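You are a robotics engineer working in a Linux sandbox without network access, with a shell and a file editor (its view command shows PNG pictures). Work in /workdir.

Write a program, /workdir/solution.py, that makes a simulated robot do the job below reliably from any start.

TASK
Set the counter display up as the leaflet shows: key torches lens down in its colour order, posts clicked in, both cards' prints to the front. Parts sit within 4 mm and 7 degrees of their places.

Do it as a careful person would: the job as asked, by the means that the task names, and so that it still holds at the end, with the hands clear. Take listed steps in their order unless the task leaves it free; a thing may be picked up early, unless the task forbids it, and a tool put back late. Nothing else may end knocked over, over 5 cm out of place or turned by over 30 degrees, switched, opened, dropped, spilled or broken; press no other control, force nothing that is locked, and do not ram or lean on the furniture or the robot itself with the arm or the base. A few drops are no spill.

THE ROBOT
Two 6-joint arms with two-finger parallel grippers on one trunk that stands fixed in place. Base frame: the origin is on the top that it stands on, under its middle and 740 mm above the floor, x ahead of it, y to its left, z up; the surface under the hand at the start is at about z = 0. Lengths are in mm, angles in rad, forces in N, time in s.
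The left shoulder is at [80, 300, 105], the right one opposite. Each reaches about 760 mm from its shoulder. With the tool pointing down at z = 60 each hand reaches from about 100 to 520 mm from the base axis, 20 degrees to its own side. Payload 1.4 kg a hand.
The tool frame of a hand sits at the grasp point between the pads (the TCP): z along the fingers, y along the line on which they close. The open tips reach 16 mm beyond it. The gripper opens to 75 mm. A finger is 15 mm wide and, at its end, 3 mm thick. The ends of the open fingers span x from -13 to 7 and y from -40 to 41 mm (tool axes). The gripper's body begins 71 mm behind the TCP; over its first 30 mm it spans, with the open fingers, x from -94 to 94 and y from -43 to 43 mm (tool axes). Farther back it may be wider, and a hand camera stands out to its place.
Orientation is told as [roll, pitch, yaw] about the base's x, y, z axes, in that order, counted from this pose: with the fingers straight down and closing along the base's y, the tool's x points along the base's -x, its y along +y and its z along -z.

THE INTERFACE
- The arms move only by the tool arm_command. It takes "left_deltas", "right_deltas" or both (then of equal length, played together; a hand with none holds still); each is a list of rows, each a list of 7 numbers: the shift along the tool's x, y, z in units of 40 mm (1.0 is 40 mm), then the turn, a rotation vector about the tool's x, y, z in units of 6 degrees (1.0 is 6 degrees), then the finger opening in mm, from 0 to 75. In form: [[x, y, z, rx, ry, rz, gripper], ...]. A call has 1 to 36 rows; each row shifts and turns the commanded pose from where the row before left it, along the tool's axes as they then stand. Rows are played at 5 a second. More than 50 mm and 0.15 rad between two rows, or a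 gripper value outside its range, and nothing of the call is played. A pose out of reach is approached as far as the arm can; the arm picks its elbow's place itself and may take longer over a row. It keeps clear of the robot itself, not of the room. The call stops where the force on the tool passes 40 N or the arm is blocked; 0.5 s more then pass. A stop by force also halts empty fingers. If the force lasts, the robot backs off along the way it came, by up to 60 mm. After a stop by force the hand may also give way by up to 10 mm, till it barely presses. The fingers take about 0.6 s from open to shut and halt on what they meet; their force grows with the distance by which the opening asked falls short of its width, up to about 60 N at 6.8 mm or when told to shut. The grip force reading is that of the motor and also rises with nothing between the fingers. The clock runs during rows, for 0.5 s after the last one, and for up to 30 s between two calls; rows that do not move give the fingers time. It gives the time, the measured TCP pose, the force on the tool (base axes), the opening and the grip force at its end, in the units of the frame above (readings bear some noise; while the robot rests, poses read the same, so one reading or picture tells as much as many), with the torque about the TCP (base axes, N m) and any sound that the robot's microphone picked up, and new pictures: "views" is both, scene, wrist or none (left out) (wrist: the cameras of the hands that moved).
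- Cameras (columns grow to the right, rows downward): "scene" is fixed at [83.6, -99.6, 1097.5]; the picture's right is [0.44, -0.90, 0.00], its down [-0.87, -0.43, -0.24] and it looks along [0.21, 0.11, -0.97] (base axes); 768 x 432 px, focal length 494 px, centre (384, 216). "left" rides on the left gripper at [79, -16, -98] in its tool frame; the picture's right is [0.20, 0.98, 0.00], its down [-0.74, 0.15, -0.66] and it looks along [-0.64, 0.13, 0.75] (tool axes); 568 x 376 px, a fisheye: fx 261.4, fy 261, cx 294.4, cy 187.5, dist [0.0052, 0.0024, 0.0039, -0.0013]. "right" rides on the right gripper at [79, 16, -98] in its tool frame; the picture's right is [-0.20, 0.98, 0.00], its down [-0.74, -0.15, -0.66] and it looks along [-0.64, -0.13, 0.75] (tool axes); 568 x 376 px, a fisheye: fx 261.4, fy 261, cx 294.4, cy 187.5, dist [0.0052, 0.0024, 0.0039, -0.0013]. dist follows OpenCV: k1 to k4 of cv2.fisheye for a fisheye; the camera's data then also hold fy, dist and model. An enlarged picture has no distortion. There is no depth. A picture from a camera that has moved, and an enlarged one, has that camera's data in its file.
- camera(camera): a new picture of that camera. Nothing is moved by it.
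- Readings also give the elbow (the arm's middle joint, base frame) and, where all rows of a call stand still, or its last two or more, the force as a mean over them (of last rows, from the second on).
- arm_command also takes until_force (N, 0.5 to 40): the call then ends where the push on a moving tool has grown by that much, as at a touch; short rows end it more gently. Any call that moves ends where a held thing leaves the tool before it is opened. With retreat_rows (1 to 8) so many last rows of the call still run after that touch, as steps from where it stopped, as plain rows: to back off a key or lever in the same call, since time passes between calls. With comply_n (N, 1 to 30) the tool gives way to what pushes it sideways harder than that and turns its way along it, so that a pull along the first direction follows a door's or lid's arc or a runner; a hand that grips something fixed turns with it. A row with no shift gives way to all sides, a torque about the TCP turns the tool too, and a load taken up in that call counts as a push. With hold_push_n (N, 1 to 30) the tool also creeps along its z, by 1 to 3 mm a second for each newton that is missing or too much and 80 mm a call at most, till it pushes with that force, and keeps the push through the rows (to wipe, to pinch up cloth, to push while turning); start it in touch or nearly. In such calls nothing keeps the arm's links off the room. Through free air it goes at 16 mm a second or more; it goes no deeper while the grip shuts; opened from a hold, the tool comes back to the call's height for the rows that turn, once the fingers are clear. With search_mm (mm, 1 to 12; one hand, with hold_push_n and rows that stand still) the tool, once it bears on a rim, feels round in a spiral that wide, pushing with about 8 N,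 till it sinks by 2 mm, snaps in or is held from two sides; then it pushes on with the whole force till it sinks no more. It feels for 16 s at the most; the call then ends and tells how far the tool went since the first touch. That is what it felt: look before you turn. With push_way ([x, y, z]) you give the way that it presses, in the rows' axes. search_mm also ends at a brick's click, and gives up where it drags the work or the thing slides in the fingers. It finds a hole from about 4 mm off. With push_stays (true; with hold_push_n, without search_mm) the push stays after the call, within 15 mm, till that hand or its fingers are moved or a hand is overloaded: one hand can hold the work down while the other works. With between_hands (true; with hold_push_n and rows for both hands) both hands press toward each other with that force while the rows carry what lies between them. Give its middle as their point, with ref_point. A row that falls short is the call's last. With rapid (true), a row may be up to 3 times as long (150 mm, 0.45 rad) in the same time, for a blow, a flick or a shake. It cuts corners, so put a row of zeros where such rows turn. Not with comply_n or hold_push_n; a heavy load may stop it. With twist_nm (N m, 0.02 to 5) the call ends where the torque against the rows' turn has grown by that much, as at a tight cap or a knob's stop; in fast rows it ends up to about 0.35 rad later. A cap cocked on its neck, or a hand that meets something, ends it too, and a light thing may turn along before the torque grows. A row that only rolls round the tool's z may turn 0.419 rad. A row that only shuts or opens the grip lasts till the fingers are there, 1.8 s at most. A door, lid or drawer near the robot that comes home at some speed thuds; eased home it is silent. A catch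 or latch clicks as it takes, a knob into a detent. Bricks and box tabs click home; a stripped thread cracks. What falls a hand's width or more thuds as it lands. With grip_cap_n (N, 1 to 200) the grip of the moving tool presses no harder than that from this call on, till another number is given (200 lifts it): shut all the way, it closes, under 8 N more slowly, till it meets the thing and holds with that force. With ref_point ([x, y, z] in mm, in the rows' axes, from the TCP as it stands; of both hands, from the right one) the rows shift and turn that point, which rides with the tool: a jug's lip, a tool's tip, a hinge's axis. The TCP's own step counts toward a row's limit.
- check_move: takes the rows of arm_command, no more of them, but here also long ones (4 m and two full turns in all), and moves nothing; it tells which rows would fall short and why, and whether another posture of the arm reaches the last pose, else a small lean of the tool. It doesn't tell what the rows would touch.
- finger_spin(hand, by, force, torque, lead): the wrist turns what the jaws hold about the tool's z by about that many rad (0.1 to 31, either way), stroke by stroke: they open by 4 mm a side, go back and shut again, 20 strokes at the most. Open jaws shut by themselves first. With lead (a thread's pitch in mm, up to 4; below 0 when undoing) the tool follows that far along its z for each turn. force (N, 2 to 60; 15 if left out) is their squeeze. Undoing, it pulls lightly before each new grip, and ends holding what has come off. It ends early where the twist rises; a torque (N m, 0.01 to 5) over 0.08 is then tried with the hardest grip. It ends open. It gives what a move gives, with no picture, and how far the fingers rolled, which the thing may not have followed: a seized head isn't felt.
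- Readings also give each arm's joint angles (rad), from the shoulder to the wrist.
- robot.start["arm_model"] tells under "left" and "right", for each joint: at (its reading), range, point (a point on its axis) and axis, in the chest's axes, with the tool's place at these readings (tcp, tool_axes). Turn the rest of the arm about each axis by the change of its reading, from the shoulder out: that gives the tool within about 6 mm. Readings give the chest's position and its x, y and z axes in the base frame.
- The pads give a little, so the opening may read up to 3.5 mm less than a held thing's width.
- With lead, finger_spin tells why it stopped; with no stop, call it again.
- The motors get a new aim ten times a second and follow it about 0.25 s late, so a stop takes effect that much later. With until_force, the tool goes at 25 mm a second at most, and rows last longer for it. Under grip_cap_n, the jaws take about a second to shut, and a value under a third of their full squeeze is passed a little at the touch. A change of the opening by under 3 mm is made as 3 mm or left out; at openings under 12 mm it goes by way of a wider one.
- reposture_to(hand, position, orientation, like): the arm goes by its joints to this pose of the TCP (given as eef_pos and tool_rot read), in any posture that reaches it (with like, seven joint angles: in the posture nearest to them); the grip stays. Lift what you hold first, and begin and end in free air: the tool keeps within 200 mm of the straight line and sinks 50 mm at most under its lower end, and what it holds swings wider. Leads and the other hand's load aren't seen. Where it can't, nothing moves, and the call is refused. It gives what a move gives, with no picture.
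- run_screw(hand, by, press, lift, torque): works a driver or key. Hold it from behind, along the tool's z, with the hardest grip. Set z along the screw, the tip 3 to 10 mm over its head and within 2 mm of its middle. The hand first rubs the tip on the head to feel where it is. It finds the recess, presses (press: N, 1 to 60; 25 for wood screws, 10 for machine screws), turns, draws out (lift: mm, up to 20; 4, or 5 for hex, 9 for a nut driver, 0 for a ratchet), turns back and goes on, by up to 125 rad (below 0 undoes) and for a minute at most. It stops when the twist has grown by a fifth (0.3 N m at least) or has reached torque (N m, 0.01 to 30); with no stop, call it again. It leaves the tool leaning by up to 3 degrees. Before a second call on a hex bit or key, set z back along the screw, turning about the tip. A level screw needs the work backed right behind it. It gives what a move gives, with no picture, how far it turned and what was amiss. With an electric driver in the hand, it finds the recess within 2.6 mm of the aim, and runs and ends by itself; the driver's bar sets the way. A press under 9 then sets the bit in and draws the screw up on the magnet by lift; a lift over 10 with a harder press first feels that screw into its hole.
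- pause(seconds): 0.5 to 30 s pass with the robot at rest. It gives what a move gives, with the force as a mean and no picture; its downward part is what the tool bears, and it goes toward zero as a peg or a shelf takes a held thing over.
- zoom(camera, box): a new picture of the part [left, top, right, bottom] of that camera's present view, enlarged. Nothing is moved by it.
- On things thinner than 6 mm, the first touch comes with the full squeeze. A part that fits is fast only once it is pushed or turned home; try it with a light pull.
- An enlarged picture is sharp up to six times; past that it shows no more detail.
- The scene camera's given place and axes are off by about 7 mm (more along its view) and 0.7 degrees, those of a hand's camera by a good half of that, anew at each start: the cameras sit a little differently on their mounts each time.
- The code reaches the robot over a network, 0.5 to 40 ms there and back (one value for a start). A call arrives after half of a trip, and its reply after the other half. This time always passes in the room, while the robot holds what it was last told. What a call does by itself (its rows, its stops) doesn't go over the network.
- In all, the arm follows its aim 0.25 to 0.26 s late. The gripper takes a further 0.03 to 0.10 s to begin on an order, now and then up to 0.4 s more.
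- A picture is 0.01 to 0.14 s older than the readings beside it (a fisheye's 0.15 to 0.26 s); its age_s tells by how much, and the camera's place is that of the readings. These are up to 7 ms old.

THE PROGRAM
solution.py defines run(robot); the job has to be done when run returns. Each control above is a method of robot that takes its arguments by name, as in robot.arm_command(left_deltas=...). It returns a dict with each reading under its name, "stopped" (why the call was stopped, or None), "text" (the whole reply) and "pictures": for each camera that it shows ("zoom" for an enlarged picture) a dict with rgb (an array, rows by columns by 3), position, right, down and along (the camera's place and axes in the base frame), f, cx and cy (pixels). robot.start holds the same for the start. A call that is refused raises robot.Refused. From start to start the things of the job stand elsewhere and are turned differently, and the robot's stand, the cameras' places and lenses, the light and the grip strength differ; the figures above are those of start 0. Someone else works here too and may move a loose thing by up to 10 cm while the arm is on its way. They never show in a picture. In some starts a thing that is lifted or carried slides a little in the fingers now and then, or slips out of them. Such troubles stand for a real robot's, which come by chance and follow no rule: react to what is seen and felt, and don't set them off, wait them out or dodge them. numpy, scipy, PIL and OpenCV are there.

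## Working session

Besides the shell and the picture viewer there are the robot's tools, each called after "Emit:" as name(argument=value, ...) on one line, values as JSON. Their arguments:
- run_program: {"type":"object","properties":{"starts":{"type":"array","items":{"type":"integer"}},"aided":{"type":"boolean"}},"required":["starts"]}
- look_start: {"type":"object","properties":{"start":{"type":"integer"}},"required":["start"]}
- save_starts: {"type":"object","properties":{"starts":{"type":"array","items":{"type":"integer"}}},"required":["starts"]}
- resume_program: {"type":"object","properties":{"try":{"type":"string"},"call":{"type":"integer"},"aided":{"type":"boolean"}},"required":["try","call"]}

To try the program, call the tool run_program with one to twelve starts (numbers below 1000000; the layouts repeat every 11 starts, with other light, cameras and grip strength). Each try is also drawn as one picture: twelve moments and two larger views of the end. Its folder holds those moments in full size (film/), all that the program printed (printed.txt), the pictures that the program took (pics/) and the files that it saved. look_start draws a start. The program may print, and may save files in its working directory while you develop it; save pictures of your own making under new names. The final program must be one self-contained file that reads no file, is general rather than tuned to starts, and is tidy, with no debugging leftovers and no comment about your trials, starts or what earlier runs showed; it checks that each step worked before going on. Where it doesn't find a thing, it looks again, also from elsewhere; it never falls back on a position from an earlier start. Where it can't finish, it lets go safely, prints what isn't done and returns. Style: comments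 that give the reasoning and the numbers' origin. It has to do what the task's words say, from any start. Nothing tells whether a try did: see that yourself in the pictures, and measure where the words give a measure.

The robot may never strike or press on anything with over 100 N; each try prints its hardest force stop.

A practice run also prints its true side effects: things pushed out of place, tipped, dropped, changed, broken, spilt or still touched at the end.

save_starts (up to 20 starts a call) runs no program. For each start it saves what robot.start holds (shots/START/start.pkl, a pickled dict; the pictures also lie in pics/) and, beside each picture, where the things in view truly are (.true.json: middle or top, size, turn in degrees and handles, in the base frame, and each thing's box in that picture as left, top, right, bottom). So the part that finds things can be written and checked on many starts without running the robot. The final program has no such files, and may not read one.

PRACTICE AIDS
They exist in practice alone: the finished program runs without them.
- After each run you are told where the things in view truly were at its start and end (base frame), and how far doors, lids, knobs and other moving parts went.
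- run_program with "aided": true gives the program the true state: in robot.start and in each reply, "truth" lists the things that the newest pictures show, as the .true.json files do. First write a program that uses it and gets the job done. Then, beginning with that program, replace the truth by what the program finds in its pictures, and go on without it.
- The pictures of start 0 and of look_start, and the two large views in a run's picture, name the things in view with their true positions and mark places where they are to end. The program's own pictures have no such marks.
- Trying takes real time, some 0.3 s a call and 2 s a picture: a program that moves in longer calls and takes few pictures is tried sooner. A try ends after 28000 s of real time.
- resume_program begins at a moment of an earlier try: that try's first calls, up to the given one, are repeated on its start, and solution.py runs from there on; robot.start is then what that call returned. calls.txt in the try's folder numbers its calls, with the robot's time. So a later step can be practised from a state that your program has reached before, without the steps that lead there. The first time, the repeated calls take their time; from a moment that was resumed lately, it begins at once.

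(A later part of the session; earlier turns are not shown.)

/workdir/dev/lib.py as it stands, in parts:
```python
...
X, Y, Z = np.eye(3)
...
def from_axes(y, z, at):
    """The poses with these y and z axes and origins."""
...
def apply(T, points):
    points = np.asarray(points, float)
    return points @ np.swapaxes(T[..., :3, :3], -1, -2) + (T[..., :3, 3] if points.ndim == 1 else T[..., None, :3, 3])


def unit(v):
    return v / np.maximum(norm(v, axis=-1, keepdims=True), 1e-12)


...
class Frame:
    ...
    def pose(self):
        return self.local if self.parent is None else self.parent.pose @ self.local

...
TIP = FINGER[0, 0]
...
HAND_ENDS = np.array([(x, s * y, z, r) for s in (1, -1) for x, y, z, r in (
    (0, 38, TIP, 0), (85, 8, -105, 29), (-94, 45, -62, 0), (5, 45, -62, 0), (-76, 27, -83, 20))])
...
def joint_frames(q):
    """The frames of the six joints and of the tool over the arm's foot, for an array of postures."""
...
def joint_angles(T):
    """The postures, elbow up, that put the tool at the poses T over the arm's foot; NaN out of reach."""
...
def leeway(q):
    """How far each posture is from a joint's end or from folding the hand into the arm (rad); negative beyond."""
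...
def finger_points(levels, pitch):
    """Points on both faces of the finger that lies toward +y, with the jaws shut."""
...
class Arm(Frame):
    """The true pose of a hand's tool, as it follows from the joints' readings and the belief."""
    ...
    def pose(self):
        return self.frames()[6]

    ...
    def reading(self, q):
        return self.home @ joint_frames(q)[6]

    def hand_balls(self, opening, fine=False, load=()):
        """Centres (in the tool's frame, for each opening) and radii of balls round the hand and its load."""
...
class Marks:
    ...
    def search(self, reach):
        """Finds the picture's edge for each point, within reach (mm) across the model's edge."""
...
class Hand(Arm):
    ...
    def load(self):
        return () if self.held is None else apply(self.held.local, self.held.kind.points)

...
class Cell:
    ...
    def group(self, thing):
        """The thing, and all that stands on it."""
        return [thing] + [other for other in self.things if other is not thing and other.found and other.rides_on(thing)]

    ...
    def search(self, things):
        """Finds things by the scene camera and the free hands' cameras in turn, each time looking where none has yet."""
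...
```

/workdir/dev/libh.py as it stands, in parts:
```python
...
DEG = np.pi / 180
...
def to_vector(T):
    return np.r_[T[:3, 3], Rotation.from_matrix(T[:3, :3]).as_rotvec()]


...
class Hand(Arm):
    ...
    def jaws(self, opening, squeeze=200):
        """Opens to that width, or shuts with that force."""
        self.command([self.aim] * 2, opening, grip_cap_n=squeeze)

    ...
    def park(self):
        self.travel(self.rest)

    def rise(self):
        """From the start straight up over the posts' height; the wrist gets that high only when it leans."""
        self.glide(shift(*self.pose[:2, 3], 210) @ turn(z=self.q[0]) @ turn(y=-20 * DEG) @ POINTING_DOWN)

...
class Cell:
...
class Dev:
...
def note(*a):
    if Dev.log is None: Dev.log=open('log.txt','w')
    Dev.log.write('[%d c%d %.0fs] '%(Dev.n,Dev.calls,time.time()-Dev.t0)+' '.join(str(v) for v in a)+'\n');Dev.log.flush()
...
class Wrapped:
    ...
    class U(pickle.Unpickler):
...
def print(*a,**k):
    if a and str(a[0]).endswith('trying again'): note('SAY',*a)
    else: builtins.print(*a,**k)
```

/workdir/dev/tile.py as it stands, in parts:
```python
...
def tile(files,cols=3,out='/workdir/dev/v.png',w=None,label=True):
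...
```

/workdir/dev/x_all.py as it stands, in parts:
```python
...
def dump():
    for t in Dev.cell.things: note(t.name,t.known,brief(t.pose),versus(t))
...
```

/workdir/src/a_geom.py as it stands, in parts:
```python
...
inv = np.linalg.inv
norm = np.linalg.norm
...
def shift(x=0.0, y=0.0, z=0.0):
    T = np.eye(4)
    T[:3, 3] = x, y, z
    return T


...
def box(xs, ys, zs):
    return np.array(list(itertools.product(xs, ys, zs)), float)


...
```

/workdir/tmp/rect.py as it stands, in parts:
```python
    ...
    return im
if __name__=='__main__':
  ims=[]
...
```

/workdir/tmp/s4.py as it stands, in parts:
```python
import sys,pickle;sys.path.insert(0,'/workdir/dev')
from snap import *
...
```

Emit:
run_program(starts=[0,4])

```text
start 0: the program ran to its end; ended at 54 s after 1504 calls; force stops 0; side effects: none; picture: runs/026_start0/film.png
truly, at the start (base frame, mm): display base middle [355.0, -84.0, 15.0], turned 93.0 degrees; low step middle [602.0, -240.0, 12.0], turned 94.0 degrees; key torch middle [373.0, 182.0, 11.0], turned 66.0 degrees; key torch middle [186.0, 28.0, 11.0], turned 61.0 degrees; key torch middle [480.0, 201.0, 11.0], turned 98.0 degrees; key torch middle [259.0, 244.0, 11.0], turned 87.0 degrees; tall step middle [206.0, -347.0, 24.0], turned -81.0 degrees; key torch middle [262.0, 103.0, 11.0], turned 89.0 degrees; key torch middle [394.0, 289.0, 11.0], turned 69.0 degrees; key torch middle [233.0, 332.0, 11.0], turned 88.0 degrees; key torch middle [408.0, 95.0, 11.0], turned 95.0 degrees; post cap middle [479.0, -34.0, 8.0], turned -23.0 degrees; post cap middle [181.0, 134.0, 8.0], turned -72.0 degrees; header card middle [466.0, -356.0, 36.0], turned -82.0 degrees; price card middle [415.0,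 -363.0, 23.0], turned -82.0 degrees; display post middle [401.0, -264.0, 84.0], turned -82.0 degrees
truly, at the end (base frame, mm): display base middle [355.0, -84.0, 15.0], turned 93.0 degrees; low step middle [602.0, -240.0, 12.0], turned 94.0 degrees; key torch middle [373.0, 182.0, 11.0], turned 66.0 degrees; key torch middle [186.0, 28.0, 11.0], turned 61.0 degrees; key torch middle [480.0, 201.0, 11.0], turned 98.0 degrees; key torch middle [259.0, 244.0, 11.0], turned 87.0 degrees; tall step middle [206.0, -347.0, 24.0], turned -81.0 degrees; key torch middle [262.0, 103.0, 11.0], turned 89.0 degrees; key torch middle [394.0, 289.0, 11.0], turned 69.0 degrees; key torch middle [233.0, 332.0, 11.0], turned 88.0 degrees; key torch middle [408.0, 95.0, 11.0], turned 95.0 degrees; post cap middle [479.0, -34.0, 8.0], turned -23.0 degrees; post cap middle [181.0, 134.0, 8.0], turned -72.0 degrees; header card middle [466.0, -356.0, 36.0], turned -82.0 degrees; price card middle [415.0, -363.0, 23.0], turned -82.0 degrees; display post middle [401.0, -264.0, 84.0], turned -82.0 degrees
1500

start 4: the program ran to its end; ended at 25 s after 1504 calls; force stops 0; side effects: none; picture: runs/026_start4/film.png
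truly, at the start (base frame, mm): display base middle [182.0, 107.0, 15.0], turned 83.0 degrees; low step middle [261.0, -107.0, 12.0], turned -20.0 degrees; key torch middle [406.0, 386.0, 11.0], turned 75.0 degrees; key torch middle [382.0, 200.0, 11.0], turned 82.0 degrees; key torch middle [401.0, 516.0, 11.0], turned 63.0 degrees; key torch middle [194.0, 345.0, 11.0], turned 71.0 degrees; tall step middle [398.0, 60.0, 24.0], turned -158.0 degrees; key torch middle [287.0, 396.0, 11.0], turned 92.0 degrees; key torch middle [385.0, 448.0, 11.0], turned 81.0 degrees; key torch middle [206.0, 487.0, 11.0], turned 75.0 degrees; key torch middle [403.0, 316.0, 11.0], turned 59.0 degrees; post cap middle [572.0, 38.0, 8.0], turned 120.0 degrees; post cap middle [233.0, 570.0, 8.0], turned 64.0 degrees; header card middle [489.0, -168.0, 36.0], turned -90.0 degrees; price card middle [437.0, -169.0, 23.0], turned -90.0 degrees; display post middle [437.0, -69.0, 84.0], turned -90.0 degrees
truly, at the end (base frame, mm): display base middle [182.0, 107.0, 15.0], turned 83.0 degrees; low step middle [261.0, -107.0, 12.0], turned -20.0 degrees; key torch middle [406.0, 386.0, 11.0], turned 75.0 degrees; key torch middle [382.0, 200.0, 11.0], turned 82.0 degrees; key torch middle [401.0, 516.0, 11.0], turned 63.0 degrees; key torch middle [194.0, 345.0, 11.0], turned 71.0 degrees; tall step middle [398.0, 60.0, 24.0], turned -158.0 degrees; key torch middle [287.0, 396.0, 11.0], turned 92.0 degrees; key torch middle [385.0, 448.0, 11.0], turned 81.0 degrees; key torch middle [206.0, 487.0, 11.0], turned 75.0 degrees; key torch middle [403.0, 316.0, 11.0], turned 59.0 degrees; post cap middle [572.0, 38.0, 8.0], turned 120.0 degrees; post cap middle [233.0, 570.0, 8.0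], turned 64.0 degrees; header card middle [489.0, -168.0, 36.0], turned -90.0 degrees; price card middle [437.0, -169.0, 23.0], turned -90.0 degrees; display post middle [437.0, -69.0, 84.0], turned -90.0 degrees
1500
```

```bash
cd /workdir && cat > tmp/f1.py <<'E'
import sys,pickle,re,collections;sys.path.insert(0,'/workdir/dev')
from lib import *
np.set_printoptions(precision=1,suppress=True,linewidth=200)
D=[]
for k in (0,4):
    out,H=pickle.load(open('/workdir/runs/026_start%d/foot.pkl'%k,'rb'));D+=out
if __name__=='__main__':
    print(H)
    seen=collections.Counter()
    for side,zone,g,Ts,text in D:
        key=(zone,tuple(sorted(set(re.findall(r'would meet ([a-z\' ]+)',text)))))
        seen[key]+=1
        if seen[key]==1: print(key,repr(text[:500]))
    print(seen)
E
python3 tmp/f1.py
```

```text
{'left': (array([[  1.,   0.,   0.,  60.],
       [  0.,   1.,   0., 300.],
       [  0.,   0.,   1.,   0.],
       [  0.,   0.,   0.,   1.]]), array([ 0.5, -0.6,  1.8,  1.3,  0. , -0. ])), 'right': (array([[   1.,    0.,    0.,   60.],
       [   0.,    1.,    0., -300.],
       [   0.,    0.,    1.,    0.],
       [   0.,    0.,    0.,    1.]]), array([ 0. , -0.6,  1.8,  1.3,  0. , -0. ]))}
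(0, ("the robot's body",)) "left hand would fall short: row 10, 11, 12, 13, 14, 15, 16, 17, 18, 19, 20, 21, 22 (row 10: the arm would meet the robot's body; short by 6.0 mm and 0.0 rad; no clear posture reaches the last pose from here)"
(1, ('the other arm',)) 'right hand would fall short: row 10, 11, 12, 13, 14, 15, 16, 17, 18, 19, 20, 21, 22 (row 10: the arm would meet the other arm; short by 42.0 mm and 0.087 rad; no clear posture reaches the last pose from here)'
(1, ()) 'every row is in reach'
(2, ("the robot's body",)) "left hand would fall short: row 10, 11, 12, 13, 14, 15, 16, 17, 18, 19, 20, 21, 22 (row 10: the arm would meet the robot's body; short by 5.0 mm and 0.0 rad; no clear posture reaches the last pose from here; it does with the tool turned by [0.0, 0.262, 0.0] rad about the base axes)"
(0, ()) 'every row is in reach'
(1, ("the robot's body",)) "right hand would fall short: row 13, 14, 15, 16, 17, 18, 19, 20, 21, 22 (row 13: the arm would meet the robot's body; short by 8.0 mm and 0.0 rad; another posture of the arm reaches the last pose)"
(2, ()) 'every row is in reach'
(2, ('the other arm',)) 'right hand would fall short: row 10, 11, 12, 13, 14, 15, 16, 17, 18, 19, 20, 21, 22 (row 10: the arm would meet the other arm; short by 55.0 mm and 0.052 rad; no clear posture reaches the last pose from here; it does with the tool turned by [0.227, 0.035, 0.122] rad about the base axes)'
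Counter({(0, ("the robot's body",)): 986, (0, ()): 811, (1, ("the robot's body",)): 355, (1, ('the other arm',)): 314, (1, ()): 239, (2, ("the robot's body",)): 159, (2, ()): 126, (2, ('the other arm',)): 10})
```

```bash
cd /workdir && sed -n 100,182p src/a_geom.py && cat > tmp/f2.py <<'E'
from f1 import *
T=[];G=[];Lb=[];Zn=[];S=[]
for side,zone,g,Ts,text in D:
    m=re.search(r'short: row ([\d, ]+) \(',text);bad=set(map(int,m.group(1).split(','))) if m else set()
    if bad and min(bad)<10: continue
    first=min(bad) if bad else 23
    for r in ([first-1,first] if 10<first<23 else [10] if first==10 else [22,16]):
        T.append(Ts[r-1]);G.append(g);Lb.append(r==first);Zn.append(zone);S.append(1 if side=='left' else -1)
T,G,Lb,Zn,S=map(np.array,(T,G,Lb,Zn,S))
homes=np.array([shift(60,300*s) for s in S]);oth=np.array([shift(60,-300*s) for s in S])
q=joint_angles(inv(homes)@T)
def parts():
    f=finger_points((TIP,8,0,-11.5,-25,-35,-52.2,-60.7),8);P={}
    def both(p): return np.concatenate([p[None]+G[:,None,None]/2*Y,(p[None]+G[:,None,None]/2*Y)*[1,-1,1]],1)
    P['tip']=both(f[f[:,2]>-1]);P['finger']=both(f[f[:,2]<=-1])
    o=np.ones((len(G),1,1))
    P['palm']=o*box((-94,-70,-44,-20,5),(-45,-22,0,22,45),(-62,-80,-100))
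    P['cam']=o*np.array([(85,0,-105.)])+S[:,None,None]*np.array([0,-16,0])
    P['wrist']=o*np.array([(-44,0,z) for z in (-110,-130,-150.)])
    return {k:np.einsum('nij,npj->npi',T[:,:3,:3],v)+T[:,None,:3,3] for k,v in P.items()}
P=parts()
def loc(H,p): Hi=inv(H);return np.einsum('nij,npj->npi',Hi[:,:3,:3],p)+Hi[:,None,:3,3]
def dbox(p,lo,hi): return norm(np.maximum(np.maximum(np.array(lo)-p,p-hi),0),axis=-1)
def dcyl(p,r,top): return np.hypot(np.maximum(norm(p[...,:2],axis=-1)-r,0),np.maximum(p[...,2]-top,0))
if __name__=='__main__':
  import matplotlib;matplotlib.use('Agg')
E
cd tmp && python3 -c "import matplotlib" ; cat > f3.py <<'E'
from f2 import *
# map: lowest fingertip points of accepted poses (green), and of refused poses whose palm and camera are far off (red)
ims=[]
for zone,H in ((0,homes),(1,oth),(2,np.tile(np.eye(4),(len(T),1,1)))):
  row=[]
  for zlo,zhi in ((-20,12),(12,30),(30,70)):
    im=np.full((440,440,3),255,np.uint8);k=Zn==zone
    allp=loc(H,np.concatenate([P['tip'],P['finger'],P['palm']],1))
    p=allp[k&~Lb].reshape(-1,3);p=p[(p[:,2]>zlo)&(p[:,2]<zhi)]
    for x,y,z in p: cv2.circle(im,(int(220-y*1.2),int(300-x*1.2)),1,(0,170,0),-1)
    for r in (50,100,150): cv2.circle(im,(220,300),int(r*1.2),(0,0,0),1)
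    if zone<2: cv2.rectangle(im,(int(220-102*1.2),int(300-38*1.2)),(int(220+102*1.2),int(300+38*1.2)),(255,0,0),1)
    row.append(im)
  ims.append(np.hstack(row))
cv2.imwrite('/workdir/dev/v.png',np.vstack(ims))
E
python3 f3.py
```

```text
    points = np.asarray(points, float)
    return points @ np.swapaxes(T[..., :3, :3], -1, -2) + (T[..., :3, 3] if points.ndim == 1 else T[..., None, :3, 3])


def unit(v):
    return v / np.maximum(norm(v, axis=-1, keepdims=True), 1e-12)


def twist_map(T):
    """Takes a small step in a frame's own axes to a twist in the room's."""
    R, (x, y, z) = T[:3, :3], T[:3, 3]
    M = np.zeros((6, 6))
    M[:3, :3] = M[3:, 3:] = R
    M[:3, 3:] = np.array([[0, -z, y], [z, 0, -x], [-y, x, 0]]) @ R
    return M


def box(xs, ys, zs):
    return np.array(list(itertools.product(xs, ys, zs)), float)


class Piece:
    """A convex solid of one colour: its planes, and its edges with their two faces."""

    def __init__(self, corners, colour):
        self.corners, self.colour = np.array(corners, float), colour
        hull = ConvexHull(self.corners)
        eq = hull.equations
        self.planes = eq[np.unique(eq.round(4) + 0.0, axis=0, return_index=True)[1]]
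        a, k = np.nonzero((hull.neighbors > np.arange(len(eq))[:, None])
                          & ((eq[:, None, :3] * eq[hull.neighbors, :3]).sum(2) < 0.99999))
        self.edges = np.c_[hull.simplices[a, (k + 1) % 3], hull.simplices[a, (k + 2) % 3]]
        self.faces = np.stack([eq[a], eq[hull.neighbors[a, k]]], 1)


class Shape:
    """What a camera sees of a thing: a union of convex pieces. A smooth one shows only its outline."""

    def __init__(self, pieces, smooth=False):
        self.pieces, self.smooth = pieces, smooth
        self.corners = np.vstack([p.corners for p in pieces])
        self.first = np.cumsum([0] + [len(p.corners) for p in pieces])[:-1]
        self.edges = np.vstack([p.edges + k for p, k in zip(pieces, self.first)])
        self.faces = np.vstack([p.faces for p in pieces])
        self.box = box(*zip(self.corners.min(0), self.corners.max(0)))
        self.centre = self.box.mean(0)


def block(xs, ys, zs, radius=0.0):
    """What a hand may bump into: a box with rounded upright edges, as (pose, half sizes and radius)."""
    spans = np.array([xs, ys, zs], float)
    return shift(*spans.mean(1)), np.r_[np.abs(spans[:, 1] - spans[:, 0]) / 2, radius]


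def placed(T, blocks):
    return [(T @ pose, size) for pose, size in blocks]


class Obstacles:
    """Distances from balls to a set of blocks and to the table."""

    def __init__(self, blocks, floor=0.0):
        self.to_block = inv(np.array([b[0] for b in blocks])).astype(np.float32)
        self.size = np.array([b[1] for b in blocks], np.float32)
        self.floor = floor

    def distances(self, points, which=slice(None)):
        T, size = self.to_block[which], self.size[which].T[:, :, None]
        local = np.abs(T[:, :3, :3] @ points.T.astype(np.float32) + T[:, :3, 3:])
        x, y = local[:, 0] - size[0] + size[3], local[:, 1] - size[1] + size[3]
        side = np.hypot(np.maximum(x, 0), np.maximum(y, 0)) + np.minimum(np.maximum(x, y), 0) - size[3]
        end = local[:, 2] - size[2]
        return np.hypot(np.maximum(side, 0), np.maximum(end, 0)) + np.minimum(np.maximum(side, end), 0)

    def clearance(self, centres, radii, far=40.0):
        """For each set of balls (sets x balls x 3): the least gap, up to far."""
        gap = np.minimum((centres[..., 2] - radii).min(1) - self.floor, far)
        middle = centres.mean(1)
        extent = (norm(centres - middle[:, None], axis=2) + radii).max(1)
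        near = self.distances(middle) - extent < far
        for k in np.flatnonzero(near.any(1)):
            d = self.distances(centres[near[k]].reshape(-1, 3), slice(k, k + 1)).reshape(-1, centres.shape[1])
            gap[near[k]] = np.minimum(gap[near[k]], (d - radii).min(1))Traceback (most recent call last):
  File "<string>", line 1, in <module>
    import matplotlib
ModuleNotFoundError: No module named 'matplotlib'
```

View /workdir/dev/v.png

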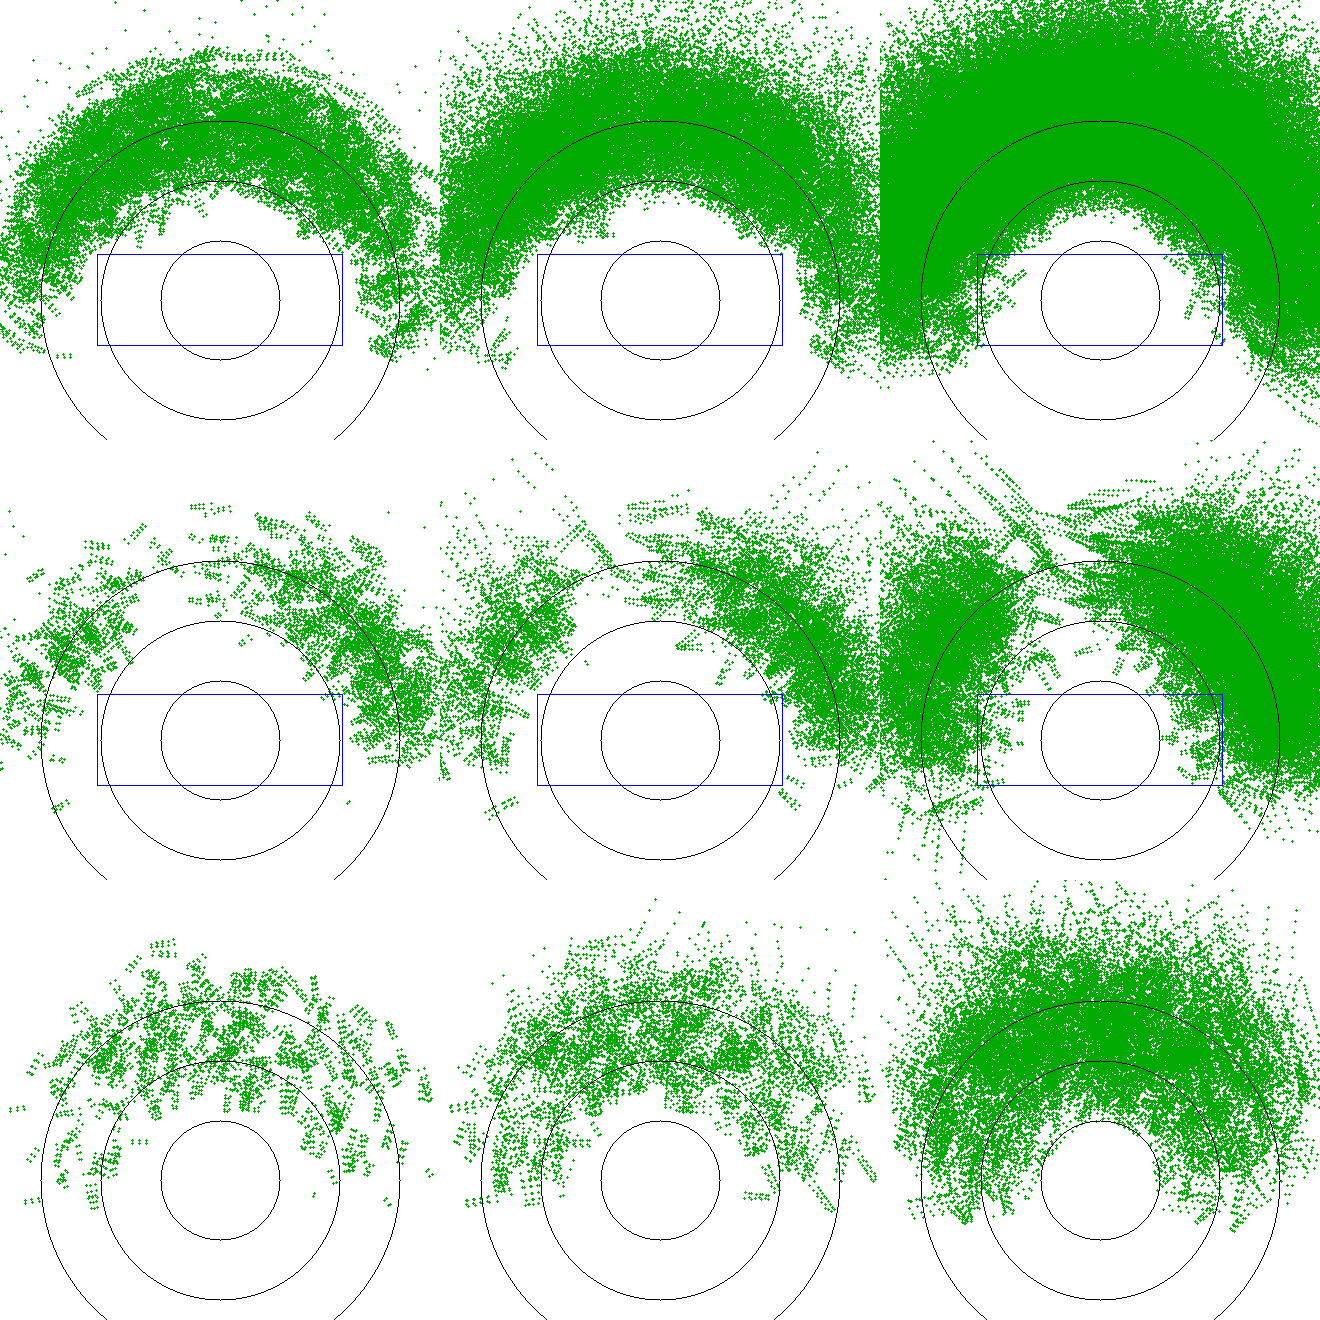

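```bash
cd /workdir/tmp && cat > f4.py <<'E'
import f2
from f2 import *
from scipy.optimize import minimize
G0=G.copy()
def side_gap(p,hx,hy,r):
    x,y=np.abs(p[...,0])-hx+r,np.abs(p[...,1])-hy+r
    return np.hypot(np.maximum(x,0),np.maximum(y,0))+np.minimum(np.maximum(x,y),0)-r
k=Zn==0
F=joint_frames(q)
for mode in ('actual','75','0'):
    f2.G=G0 if mode=='actual' else np.full(len(G0),float(mode));P=parts()
    Lc={n:loc(homes,p)[k] for n,p in P.items()};U={n:loc(homes@F[1],p)[k] for n,p in P.items()}
    dU={n:np.hypot(norm(p[...,:2],axis=-1),p[...,2]-p[...,2].clip(0,264)).min(1) for n,p in U.items()}
    dA={n:np.hypot(norm(p[...,:2],axis=-1),p[...,2]-p[...,2].clip(0,100)).min(1) for n,p in Lc.items()}
    dP={n:dbox(p,(-38,-102,0),(38,102,8)).min(1) for n,p in Lc.items()}
    feats={a+n:d[n] for a,d in (('U',dU),('A',dA),('P',dP)) for n in P};names=list(feats);X=np.array([feats[n] for n in names]).T;y=Lb[k]
    t=np.percentile(X[~y],0.3,axis=0)
    def loss(t): s=(t-X).max(1)/2;return np.logaddexp(0,np.where(y,-s,s)).mean()
    t=minimize(loss,t,method='Powell').x;pred=(t-X).max(1)>0;who=(t-X).argmax(1)
    print(mode,'loss %.3f'%loss(t),'missed',(y&~pred).sum(),'false',(~y&pred).sum(),'of',len(y),{n:(round(v),int((who[pred]==i).sum())) for i,(n,v) in enumerate(zip(names,t)) if (who[pred]==i).sum()>3})
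E
python3 f4.py
```

```text
actual loss 1.051 missed 342 false 350 of 3010 {'Utip': (79, 129), 'Ufinger': (51, 33), 'Upalm': (68, 582), 'Ucam': (62, 54), 'Ptip': (10, 7), 'Pfinger': (30, 51), 'Pwrist': (123, 31)}
75 loss 0.833 missed 337 false 334 of 3010 {'Utip': (74, 262), 'Ufinger': (51, 414), 'Upalm': (47, 15), 'Ucam': (62, 52), 'Afinger': (63, 10), 'Ptip': (12, 40), 'Pfinger': (24, 60), 'Pwrist': (122, 23)}
0 loss 0.984 missed 347 false 339 of 3010 {'Utip': (95, 54), 'Ufinger': (87, 655), 'Ucam': (61, 35), 'Acam': (79, 4), 'Pfinger': (43, 93), 'Pwrist': (123, 30)}
```

```bash
cd /workdir && cat > dev/x_foot2.py <<'E'
def run(robot):
    c=Cell(Wrapped(robot));Dev.cell=c
    for h in c.hands.values():
        h.rise();h.park();h.jaws(30)
    def rows(h,Ts,g):
        P=[h.aim]+list(Ts)
        return [[*map(float,d[:3]/40),*map(float,d[3:]/(6*DEG)),g] for d in (to_vector(inv(a)@b) for a,b in zip(P,P[1:]))]
    out=[]
    for k in (0,4):
      for side,zone,g,Ts,text in pickle.load(open('/workdir/runs/026_start%d/foot.pkl'%k,'rb'))[0]:
        h=c.hands[side]
        try: r=robot.check_move(**{h.side+'_deltas':rows(h,Ts,30.)})
        except robot.Refused as e: note(e);continue
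        out.append((h.side,zone,30.,np.array(Ts),r['text'],text))
    pickle.dump(out,open('foot.pkl','wb'));print(len(out),sum(a[4][:60]!=a[5][:60] for a in out),sum('every' in a[4] for a in out),sum('every' in a[5] for a in out))
E
(cat dev/libh.py; echo; echo "RESUME=None"; cat dev/x_foot2.py) > solution.py && python3 -c "import runpy;runpy.run_path('solution.py')"
```

```text
(no output)
```

Emit:
run_program(starts=[0])

```text
start 0: the program ran to its end; ended at 94 s after 3006 calls; force stops 0; side effects: none; picture: runs/027_start0/film.png
truly, at the start (base frame, mm): display base middle [355.0, -84.0, 15.0], turned 93.0 degrees; low step middle [602.0, -240.0, 12.0], turned 94.0 degrees; key torch middle [373.0, 182.0, 11.0], turned 66.0 degrees; key torch middle [186.0, 28.0, 11.0], turned 61.0 degrees; key torch middle [480.0, 201.0, 11.0], turned 98.0 degrees; key torch middle [259.0, 244.0, 11.0], turned 87.0 degrees; tall step middle [206.0, -347.0, 24.0], turned -81.0 degrees; key torch middle [262.0, 103.0, 11.0], turned 89.0 degrees; key torch middle [394.0, 289.0, 11.0], turned 69.0 degrees; key torch middle [233.0, 332.0, 11.0], turned 88.0 degrees; key torch middle [408.0, 95.0, 11.0], turned 95.0 degrees; post cap middle [479.0, -34.0, 8.0], turned -23.0 degrees; post cap middle [181.0, 134.0, 8.0], turned -72.0 degrees; header card middle [466.0, -356.0, 36.0], turned -82.0 degrees; price card middle [415.0, -363.0, 23.0], turned -82.0 degrees; display post middle [401.0, -264.0, 84.0], turned -82.0 degrees
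truly, at the end (base frame, mm): display base middle [355.0, -84.0, 15.0], turned 93.0 degrees; low step middle [602.0, -240.0, 12.0], turned 94.0 degrees; key torch middle [373.0, 182.0, 11.0], turned 66.0 degrees; key torch middle [186.0, 28.0, 11.0], turned 61.0 degrees; key torch middle [480.0, 201.0, 11.0], turned 98.0 degrees; key torch middle [259.0, 244.0, 11.0], turned 87.0 degrees; tall step middle [206.0, -347.0, 24.0], turned -81.0 degrees; key torch middle [262.0, 103.0, 11.0], turned 89.0 degrees; key torch middle [394.0, 289.0, 11.0], turned 69.0 degrees; key torch middle [233.0, 332.0, 11.0], turned 88.0 degrees; key torch middle [408.0, 95.0, 11.0], turned 95.0 degrees; post cap middle [479.0, -34.0, 8.0], turned -23.0 degrees; post cap middle [181.0, 134.0, 8.0], turned -72.0 degrees; header card middle [466.0, -356.0, 36.0], turned -82.0 degrees; price card middle [415.0, -363.0, 23.0], turned -82.0 degrees; display post middle [401.0, -264.0, 84.0], turned -82.0 degrees
3000 1300 1762 1176
```

```bash
cd /workdir/tmp && cat > f5.py <<'E'
from f1 import *
from scipy.optimize import minimize
D=[(s,z,75.,Ts,t) for s,z,g,Ts,t in D]+[d[:5] for d in pickle.load(open('/workdir/runs/027_start0/foot.pkl','rb'))]
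T=[];G=[];Lb=[];Zn=[];S=[];Why=[]
for side,zone,g,Ts,text in D:
    m=re.search(r'short: row ([\d, ]+) \(',text);bad=set(map(int,m.group(1).split(','))) if m else set()
    if bad and min(bad)<10: continue
    first=min(bad) if bad else 23
    for r in ([first-1,first] if 10<first<23 else [10] if first==10 else [22]):
        T.append(Ts[r-1]);G.append(g);Lb.append(r==first);Zn.append(zone);S.append(1 if side=='left' else -1);Why.append('other' in text)
T,G,Lb,Zn,S,Why=map(np.array,(T,G,Lb,Zn,S,Why))
homes=np.array([shift(60,300*s) for s in S]);oth=np.array([shift(60,-300*s) for s in S]);q=joint_angles(inv(homes)@T)
class C: pass
def balls(s,g):
    a=Arm.__new__(Arm);a.camera=C();a.camera.local=from_axes(np.array([.2*s,.98,0]),unit(np.array([-.64,.13*s,.75])),np.array([79,-16.*s,-98]));return a.hand_balls(g,False)
B={(s,g):balls(s,g) for s in (1,-1) for g in (30.,75.)};R=B[1,30.][1];nf=2*len(Arm.COARSE)
Pw=np.einsum('nij,npj->npi',T[:,:3,:3],np.array([B[s,g][0] for s,g in zip(S,G)]))+T[:,None,:3,3]
def loc(H,p): Hi=inv(H);return np.einsum('nij,npj->npi',Hi[:,:3,:3],p)+Hi[:,None,:3,3]
def blk(p,cx,hx,hy,top,r):
    r=min(max(r,0),hx,hy);x,y=np.abs(p[...,0]-cx)-hx+r,np.abs(p[...,1])-hy+r
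    side=np.hypot(np.maximum(x,0),np.maximum(y,0))+np.minimum(np.maximum(x,y),0)-r;end=p[...,2]-top
    return (np.hypot(np.maximum(side,0),np.maximum(end,0))+np.minimum(np.maximum(side,end),0)-R).min(1)
def report(name,gap,y):
    print(name,'n',len(y),'refused with gap >0,3,6,10:',[int((y&(gap>t)).sum()) for t in (0,3,6,10)],'accepted with gap <0,-3,-6,-10:',[int((~y&(gap<-t)).sum()) for t in (0,3,6,10)])
def fit(f,t,y):
    def loss(t): s=-f(t)/2;return np.minimum(np.logaddexp(0,np.where(y,-s,s)),4).mean()
    for _ in range(2): t=minimize(loss,t,method='Powell',options=dict(xtol=.05,ftol=1e-3,maxfev=1500)).x
    return t
if __name__=='__main__':
    k=Zn==0;p=loc(homes,Pw)[k].astype(np.float32);y=Lb[k];F=joint_frames(q);p1=loc(homes@F[0],Pw)[k].astype(np.float32);pu=loc(homes@F[1],Pw)[k]
    du=np.hypot(norm(pu[...,:2],axis=-1),pu[...,2]-pu[...,2].clip(0,264))-R
    duf,dup=du[:,:nf].min(1),du[:,nf:].min(1)
    report('leeway',leeway(q[k])*200,y)
    def f(t): return np.min([blk(p,0,38,102,8,0)-t[0],blk(p1,t[1],t[2],t[2],t[3],t[2])-t[4],duf-t[5],dup-t[6]],0)
    t=fit(f,np.array([14,10,50,100,25,50,45.]),y);print(t);report('A',f(t),y)
    def f(t): return np.min([blk(p,0,38,102,8,0)-t[0],blk(p,t[1],t[2],t[2],t[3],t[2])-t[4],duf-t[5],dup-t[6],blk(p,0,t[7],t[8],t[9],t[7])],0)
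    t=fit(f,np.array([14,0,50,60,25,70,45.,60,100,30]),y);print(t);report('B',f(t),y)
E
time OMP_NUM_THREADS=1 python3 f5.py
```

```text
leeway n 4477 refused with gap >0,3,6,10: [613, 514, 403, 288] accepted with gap <0,-3,-6,-10: [1166, 1036, 889, 661]
[-46.5 -12.2  46.   91.8  26.9  50.6  35.2]
A n 4477 refused with gap >0,3,6,10: [829, 706, 615, 517] accepted with gap <0,-3,-6,-10: [291, 121, 21, 5]
[-19.9 -21.3  49.1  66.5  23.1  48.6  34.3  44.9 114.   58.5]
B n 4477 refused with gap >0,3,6,10: [403, 135, 47, 26] accepted with gap <0,-3,-6,-10: [413, 98, 55, 46]
real	0m14.771s
user	0m11.983s
sys	0m0.195s
```

```bash
cd /workdir/tmp && cat > f6.py <<'E'
from f5 import *
k=Zn==0;p=loc(homes,Pw)[k].astype(np.float32);y=Lb[k];F=joint_frames(q);pu=loc(homes@F[1],Pw)[k]
du=np.hypot(norm(pu[...,:2],axis=-1),pu[...,2]-pu[...,2].clip(0,264))-R
duf,dup,duc=du[:,:nf].min(1),du[:,nf:-4].min(1),du[:,-4:].min(1)
def f(t): return np.min([blk(p,0,t[0],t[1],t[2],t[3]),blk(p,0,t[4],t[4],t[5],t[4]),duf-t[6],dup-t[7],duc-t[8]],0)
t=fit(f,np.array([48,114,58,40,65,90,48,35,35.]),y);print(t);report('C',f(t),y)
def f(t): return np.min([blk(p,0,t[0],t[1],t[2],t[3]),blk(p,0,t[4],t[9],t[5],t[4]),duf-t[6],dup-t[7],duc-t[8]],0)
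t=fit(f,np.array([52,118,20,14,55,70,48,35,35.,105]),y);print(t);report('D',f(t),y)
g=f(t);bad=y&(g>6);print(np.c_[loc(homes,T[:,None,:3,3])[k][bad][:,0],G[k][bad],g[bad]][:14]);bad=~y&(g<-6);print(np.c_[loc(homes,T[:,None,:3,3])[k][bad][:,0],G[k][bad],g[bad]][:14])
k=Zn==1;p=loc(oth,Pw)[k].astype(np.float32);y=Lb[k]
rest=np.array([[0. if s==1 else .5,-.65,1.8,1.25,0,0] for s in S]);pu=loc(oth@joint_frames(rest)[1],Pw)[k];du=(np.hypot(norm(pu[...,:2],axis=-1),pu[...,2]-pu[...,2].clip(0,264))-R).min(1)
def f(t): return np.min([blk(p,0,t[0],t[1],t[2],t[3]),blk(p,0,t[4],t[7],t[5],t[4]),du-t[6]],0)
t=fit(f,np.array([52,118,20,14,55,70,48,105.]),y);print(t);report('other',f(t),y)
k=Zn==2;p=Pw[k].astype(np.float32);y=Lb[k]
def f(t): return np.min([blk(p,t[0],t[1],t[1],t[2],t[1]),blk(p,t[3],t[4],t[4],t[5],t[4])],0)
t=fit(f,np.array([0,60,50,0,45,300.]),y);print(t);report('pole',f(t),y)
E
time OMP_NUM_THREADS=1 python3 f6.py
```

```text
[ 43.7 113.4  58.6  41.6  51.8 102.5  48.1  42.7  33.8]
C n 4477 refused with gap >0,3,6,10: [395, 120, 40, 24] accepted with gap <0,-3,-6,-10: [387, 90, 52, 43]
[-54.3 118.   20.   14.   44.8  58.6  48.   42.7  34.  114. ]
D n 4477 refused with gap >0,3,6,10: [382, 120, 42, 24] accepted with gap <0,-3,-6,-10: [395, 91, 52, 43]
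[[  75.4  151.8   69.1   75.     7. ]
 [ -19.7  165.4   44.9   75.    33.3]
 [  99.2   96.7   43.    75.     7.1]
 [ 131.3  -28.9   62.4   75.     6.1]
 [  88.1  107.7   41.1   75.     6.1]
 [ 123.1   66.1   38.2   75.     8.7]
 [ -20.4  161.7   63.5   75.    27.7]
 [  -9.7 -149.7   71.4   75.    22.1]
 [  42.8  155.6   47.8   75.    26. ]
 [  -8.2  137.5   73.9   75.    17.8]
 [  62.5 -136.3   18.6   75.     7.4]
 [ -14.5  125.6   73.5   75.    11.6]
 [ -21.6 -165.9   40.9   75.    21.8]
 [ 124.4  -91.5   12.2   75.     7.1]]
[[ 140.7  -47.5   36.7   75.   -12.2]
 [  67.5 -147.3   19.2   75.   -11.4]
 [  91.4  113.4   80.2   75.   -15.9]
 [ 111.1 -110.2   45.4   75.   -18.1]
 [ 132.1  -66.3   61.2   75.   -17.2]
 [ 153.7  -20.6   21.    75.   -14.3]
 [ 126.5  -96.1   33.2   75.   -11.7]
 [ 121.2  -89.8   71.5   75.   -13.2]
 [ 103.  -100.1   71.2   75.   -10.5]
 [ 120.9  100.9   17.1   75.   -10. ]
 [ 114.2   91.3   60.9   75.   -10.7]
 [ 145.5   -8.6   36.5   75.   -15.4]
 [  57.6  139.6   34.4   75.   -12.7]
 [  96.8   96.9   78.    75.    -6.6]]
[ 27.2 118.1  50.3  24.5  46.1  58.4  49.9 117.6]
other n 2339 refused with gap >0,3,6,10: [339, 233, 170, 110] accepted with gap <0,-3,-6,-10: [302, 75, 49, 27]
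[  0.4  56.8  48.4 -19.2  27.1 300. ]
pole n 709 refused with gap >0,3,6,10: [104, 69, 58, 52] accepted with gap <0,-3,-6,-10: [62, 31, 23, 17]
real	0m17.257s
user	0m17.120s
sys	0m0.132s
```

```bash
cd /workdir/tmp && cat > f7.py <<'E'
from f5 import *
k=np.flatnonzero(Zn==0);p=loc(homes,Pw)[k].astype(np.float32);y=Lb[k];F=joint_frames(q);pu=loc(homes@F[1],Pw)[k]
du=np.hypot(norm(pu[...,:2],axis=-1),pu[...,2]-pu[...,2].clip(0,264))-R
duf,dup,duc=du[:,:nf].min(1),du[:,nf:-4].min(1),du[:,-4:].min(1)
g=np.min([blk(p,0,44.8,114,58.6,44),duf-48,dup-42.7,duc-34],0)
cam=p[:,-4];bad=y&(g>6)
print(np.c_[S[k],loc(homes,T[:,None,:3,3])[k][:,0],G[k],g,cam,np.degrees(q[k])][bad].round().astype(int))
import sys;sys.path.insert(0,'/workdir/dev')
from snap import load
c,v=load('/workdir/runs/025_start18/snap/161.pkl');h=c.left;print(np.degrees(h.q),h.reading(h.q)[:3,3],h.pose[:3,3],h.aim[:3,3],apply(h.aim,(79,-16,-98))-[60,300,0])
E
OMP_NUM_THREADS=1 python3 f7.py
```

```text
[[  -1   75  152   69   75    7   61  197  198   30  -36  147   63   19  -94]
 [  -1  -20  165   45   75   33  -35  100  164   84   -3  129   62   11   -8]
 [  -1   99   97   43   75    7  -28  127   83   67  -41  151   59  -32  -69]
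 [  -1  131  -29   62   75    6   11  -85   97  -39  -46  148   64   34   67]
 [   1  123   66   38   75    9  147  -57   92   13  -34  148   61   27   79]
 [  -1  -20  162   64   75   28  -56  108  184   89   -2  124   69    3  -17]
 [   1  -10 -150   71   75   22  -29 -134  206  -88   14  115   82   -3    5]
 [  -1   43  156   48   75   26   11  133  179   86   16  117   76  -10    3]
 [  -1   -8  137   74   75   18  -21  113  208   97   10  118   82   -2    4]
 [  -1   63 -136   19   75    7  -19  -74  110  -55  -26  148   48   -1   34]
 [  -1  -14  126   74   75   12  -26  103  208  102    9  121   82   -3    4]
 [   1  -22 -166   41   75   22  -51 -148  173  -83   13  121   71   -9   20]
 [  -1  124  -91   12   75    7  207  -59  116  -52  -25  150   55   -1  -96]
 [  -1   46  152   76   75   10   28  116  206  105    5  126   76  -25   23]
 [  -1    9  155   72   75   30  -10  129  205   87   12  115   81    0    0]
 [  -1   60  142   33   75    7   58  115  168   92   10  128   68  -16   29]
 [  -1  -11  135   67   75   14   -4  102  200   97    6  122   78    1   12]
 [  -1  -16  147   48   75   13  -22   87  171   98   -1  128   67   -1    3]
 [  -1  -15  120   77   75   10  -30  103  212   98    9  121   83    0    1]
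 [  -1   -1  130   41   75   10  -20  115  175   87   14  123   74    2   -3]
 [   1  102 -101   47   75   11   62 -151  168  -11  -33  149   60  -14   65]
 [  -1   20  164   52   75   31  -13  114  175   87    5  122   70   -5   -3]
 [  -1  104   93   65   75    7   88  -41   91   11  -42  147   66   39   77]
 [  -1   17  162   44   75    8   56  105  162  104  -10  135   61   -9   40]
 [   1   78 -115   35   30    9  157  -93  144  -77  -34  149   64    2  -99]
 [   1   47 -131   14   30    7   45  -65  134  -87   -5  140   56    9  -23]
 [  -1  -18  154   76   30   28  -34  134  210   96   14  113   84    1   -1]
 [   1  -10 -150   46   30   20  -29 -134  181  -88   16  118   77   -3    5]
 [  -1   -8  137   74   30   12  -21  113  208   97   10  118   82   -2    4]
 [  -1   63 -136   19   30    7  -19  -74  110  -55  -26  148   48   -1   34]
 [  -1   54  129   74   30   18   58  100  208   97   -1  129   76  -16   33]
 [  -1   46  152   76   30   32   28  116  206  105    5  126   76  -25   23]
 [  -1    9  155   42   30   29  -10  129  175   87   15  119   74    0    0]
 [  -1   60  142   28   30   25   58  115  163   92   11  129   66  -16   29]
 [  -1  -11  135   67   30    9   -4  102  200   97    6  122   78    1   12]
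 [  -1  -16  147   48   30   13  -22   87  171   98   -1  128   67   -1    3]
 [  -1   20  164   17   30   31  -13  114  140   87    9  126   61   -5   -3]
 [  -1  105  -55   21   30    6   51  -48  147   19   -8  148   57  -24   26]
 [  -1   50  145   38   30   10  128  145  151   93  -31  148   62   -5  100]
 [  -1   17  162   44   30   27   56  105  162  104  -10  135   61   -9   40]]
[-69.36 -31.35 144.42  67.4   -3.23 -91.83] [138.5  189.59  47.15] [137.35 186.76  44.87] [139.   188.04  45.88] [154.32 -70.21 139.07]
```

```bash
cd /workdir/tmp && cat > f8.py <<'E'
from f5 import *
k=np.flatnonzero((Zn==0)&(np.abs(q[:,0])<1.35));p=loc(homes,Pw)[k].astype(np.float32);y=Lb[k];F=joint_frames(q);pu=loc(homes@F[1],Pw)[k]
du=np.hypot(norm(pu[...,:2],axis=-1),pu[...,2]-pu[...,2].clip(0,264))-R
rest=np.min([blk(p,0,44.8,114,58.6,44),du[:,:nf].min(1)-48],0)
E=np.einsum('nij,pj->npi',T[:,:3,:3],HAND_ENDS[:,:3])+T[:,None,:3,3];e=loc(homes@F[1],E)[k]
d=np.hypot(norm(e[...,:2],axis=-1),e[...,2]-e[...,2].clip(0,264))-HAND_ENDS[:,3]
for name,idx in (('cam',[1,6]),('palm',[2,3,4,7,8,9])):
    dd=d[:,idx].min(1);z=e[np.arange(len(e)),np.array(idx)[d[:,idx].argmin(1)],2]
    oth_=np.delete(d,idx+[0,5],1).min(1)
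    for lo in range(-100,200,50):
        m=(z>=lo)&(z<lo+50)&(rest>5)&(oth_>52)&(dd<70)
        print(name,lo,'accepted min',np.sort(dd[m&~y])[:4].round(),'refused max',np.sort(dd[m&y])[-4:].round(),m.sum())
E
OMP_NUM_THREADS=1 python3 f8.py; sed -n 101,133p ../src/d_parts.py
```

```text
cam -100 accepted min [55. 55. 56. 60.] refused max [58. 60. 61. 65.] 14
cam -50 accepted min [45. 45. 46. 46.] refused max [46. 46. 52.] 98
cam 0 accepted min [30. 30. 31. 31.] refused max [43. 43. 44. 44.] 321
cam 50 accepted min [28. 28. 29. 29.] refused max [38. 38. 38. 38.] 303
cam 100 accepted min [] refused max [] 0
cam 150 accepted min [] refused max [] 0
palm -100 accepted min [56. 57. 58. 59.] refused max [] 40
palm -50 accepted min [45. 46. 47. 47.] refused max [63. 64. 67. 68.] 131
palm 0 accepted min [64. 69.] refused max [] 2
palm 50 accepted min [] refused max [] 0
palm 100 accepted min [] refused max [] 0
palm 150 accepted min [] refused max [] 0
LEANS = (-45, -30, -15, 0, 12, 24, 36, 48, 60)
ALL_LEANS = range(-60, 121, 15)
ON_SIDES = (turn(x=np.pi / 2), turn(x=-np.pi / 2))
BOTH_WAYS = (np.eye(4), HALF_TURN)


def base_kind():
    solids = [plate(116, 72, 6, BASE_TOP)] + collar(0, -63.2, 40.6, 2, wall(3.7, BASE_TOP, 19.6, 1.5))
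    blocks = [block((-116, 116), (-72, 72), (0, BASE_TOP), 6), block((-44.3, 44.3), (-68.9, -57.5), (0, 19.6))]
    for y in (20.9, -29.1):
        solids += collar(0, y, 96.65, 20.63, wall(3.2, BASE_TOP, 14.7, 1.2))
    for x in (-100, 100):
        solids += collar(x, 59.05, 9.2, 7.2, wall(3.6, BASE_TOP, 30, 1.5))
        blocks += [block((x - 12.8, x + 12.8), (48.2, 69.9), (0, 30)), block((0.966 * x, x), (-53, 44.7), (0, 14.7))]
    blocks += [block((-100, 100), ys, (0, 14.7)) for ys in ((-53, -49.7), (-8.5, 0.3), (41.5, 44.7))]
    # It is too wide for the hand; the two ribs between its pockets run over its centre of mass.
    grasps = pinches((0, -4.1, 13.4), Y, -Z, 8.8, 1.5, (0, 8, 16), room=9)
    return Kind("base", Shape(painted(solids, "navy")), blocks, grasps=grasps, squeeze=60)


def step_kind(name, height):
    deck = height - CUP_DEPTH
    shape = Shape(painted([box((-96, 96), (-20, 20), (0, deck))] + [p for x in CUPS for p in cup(x, deck)], "white"))
    blocks = [block((-96, 96), (-20, 20), (0, deck))] + [block((x - 17, x + 17), (-17, 17), (deck, height), 17) for x in CUPS]
    grasps = pinches((0, 0, max(deck - 10, 5)), Y, -Z, 40, 8 if deck > 15 else 1.5, LEANS, room=6)
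    for x, angle in itertools.product(CUPS[1:3], range(0, 180, 30)):
        grasps += pinches((x, 0, height - 5), level(angle), -Z, 34, 6, LEANS, 0.5 + deck / 30, room=4.5)
    for side in (Y, -Y):  # for a step that lies on its side
        grasps += pinches((0, 0, deck / 2) + 8 * side, Z, -side, deck, 8, LEANS, 2, room=6)
    grasps += pinches((0, 0, deck / 2), Y, Z, 40, 8, LEANS, 2, room=6)
    return Kind(name, shape, blocks, lying(shape, np.eye(4), *ON_SIDES, turn(x=np.pi)), grasps, 35, BOTH_WAYS)
```

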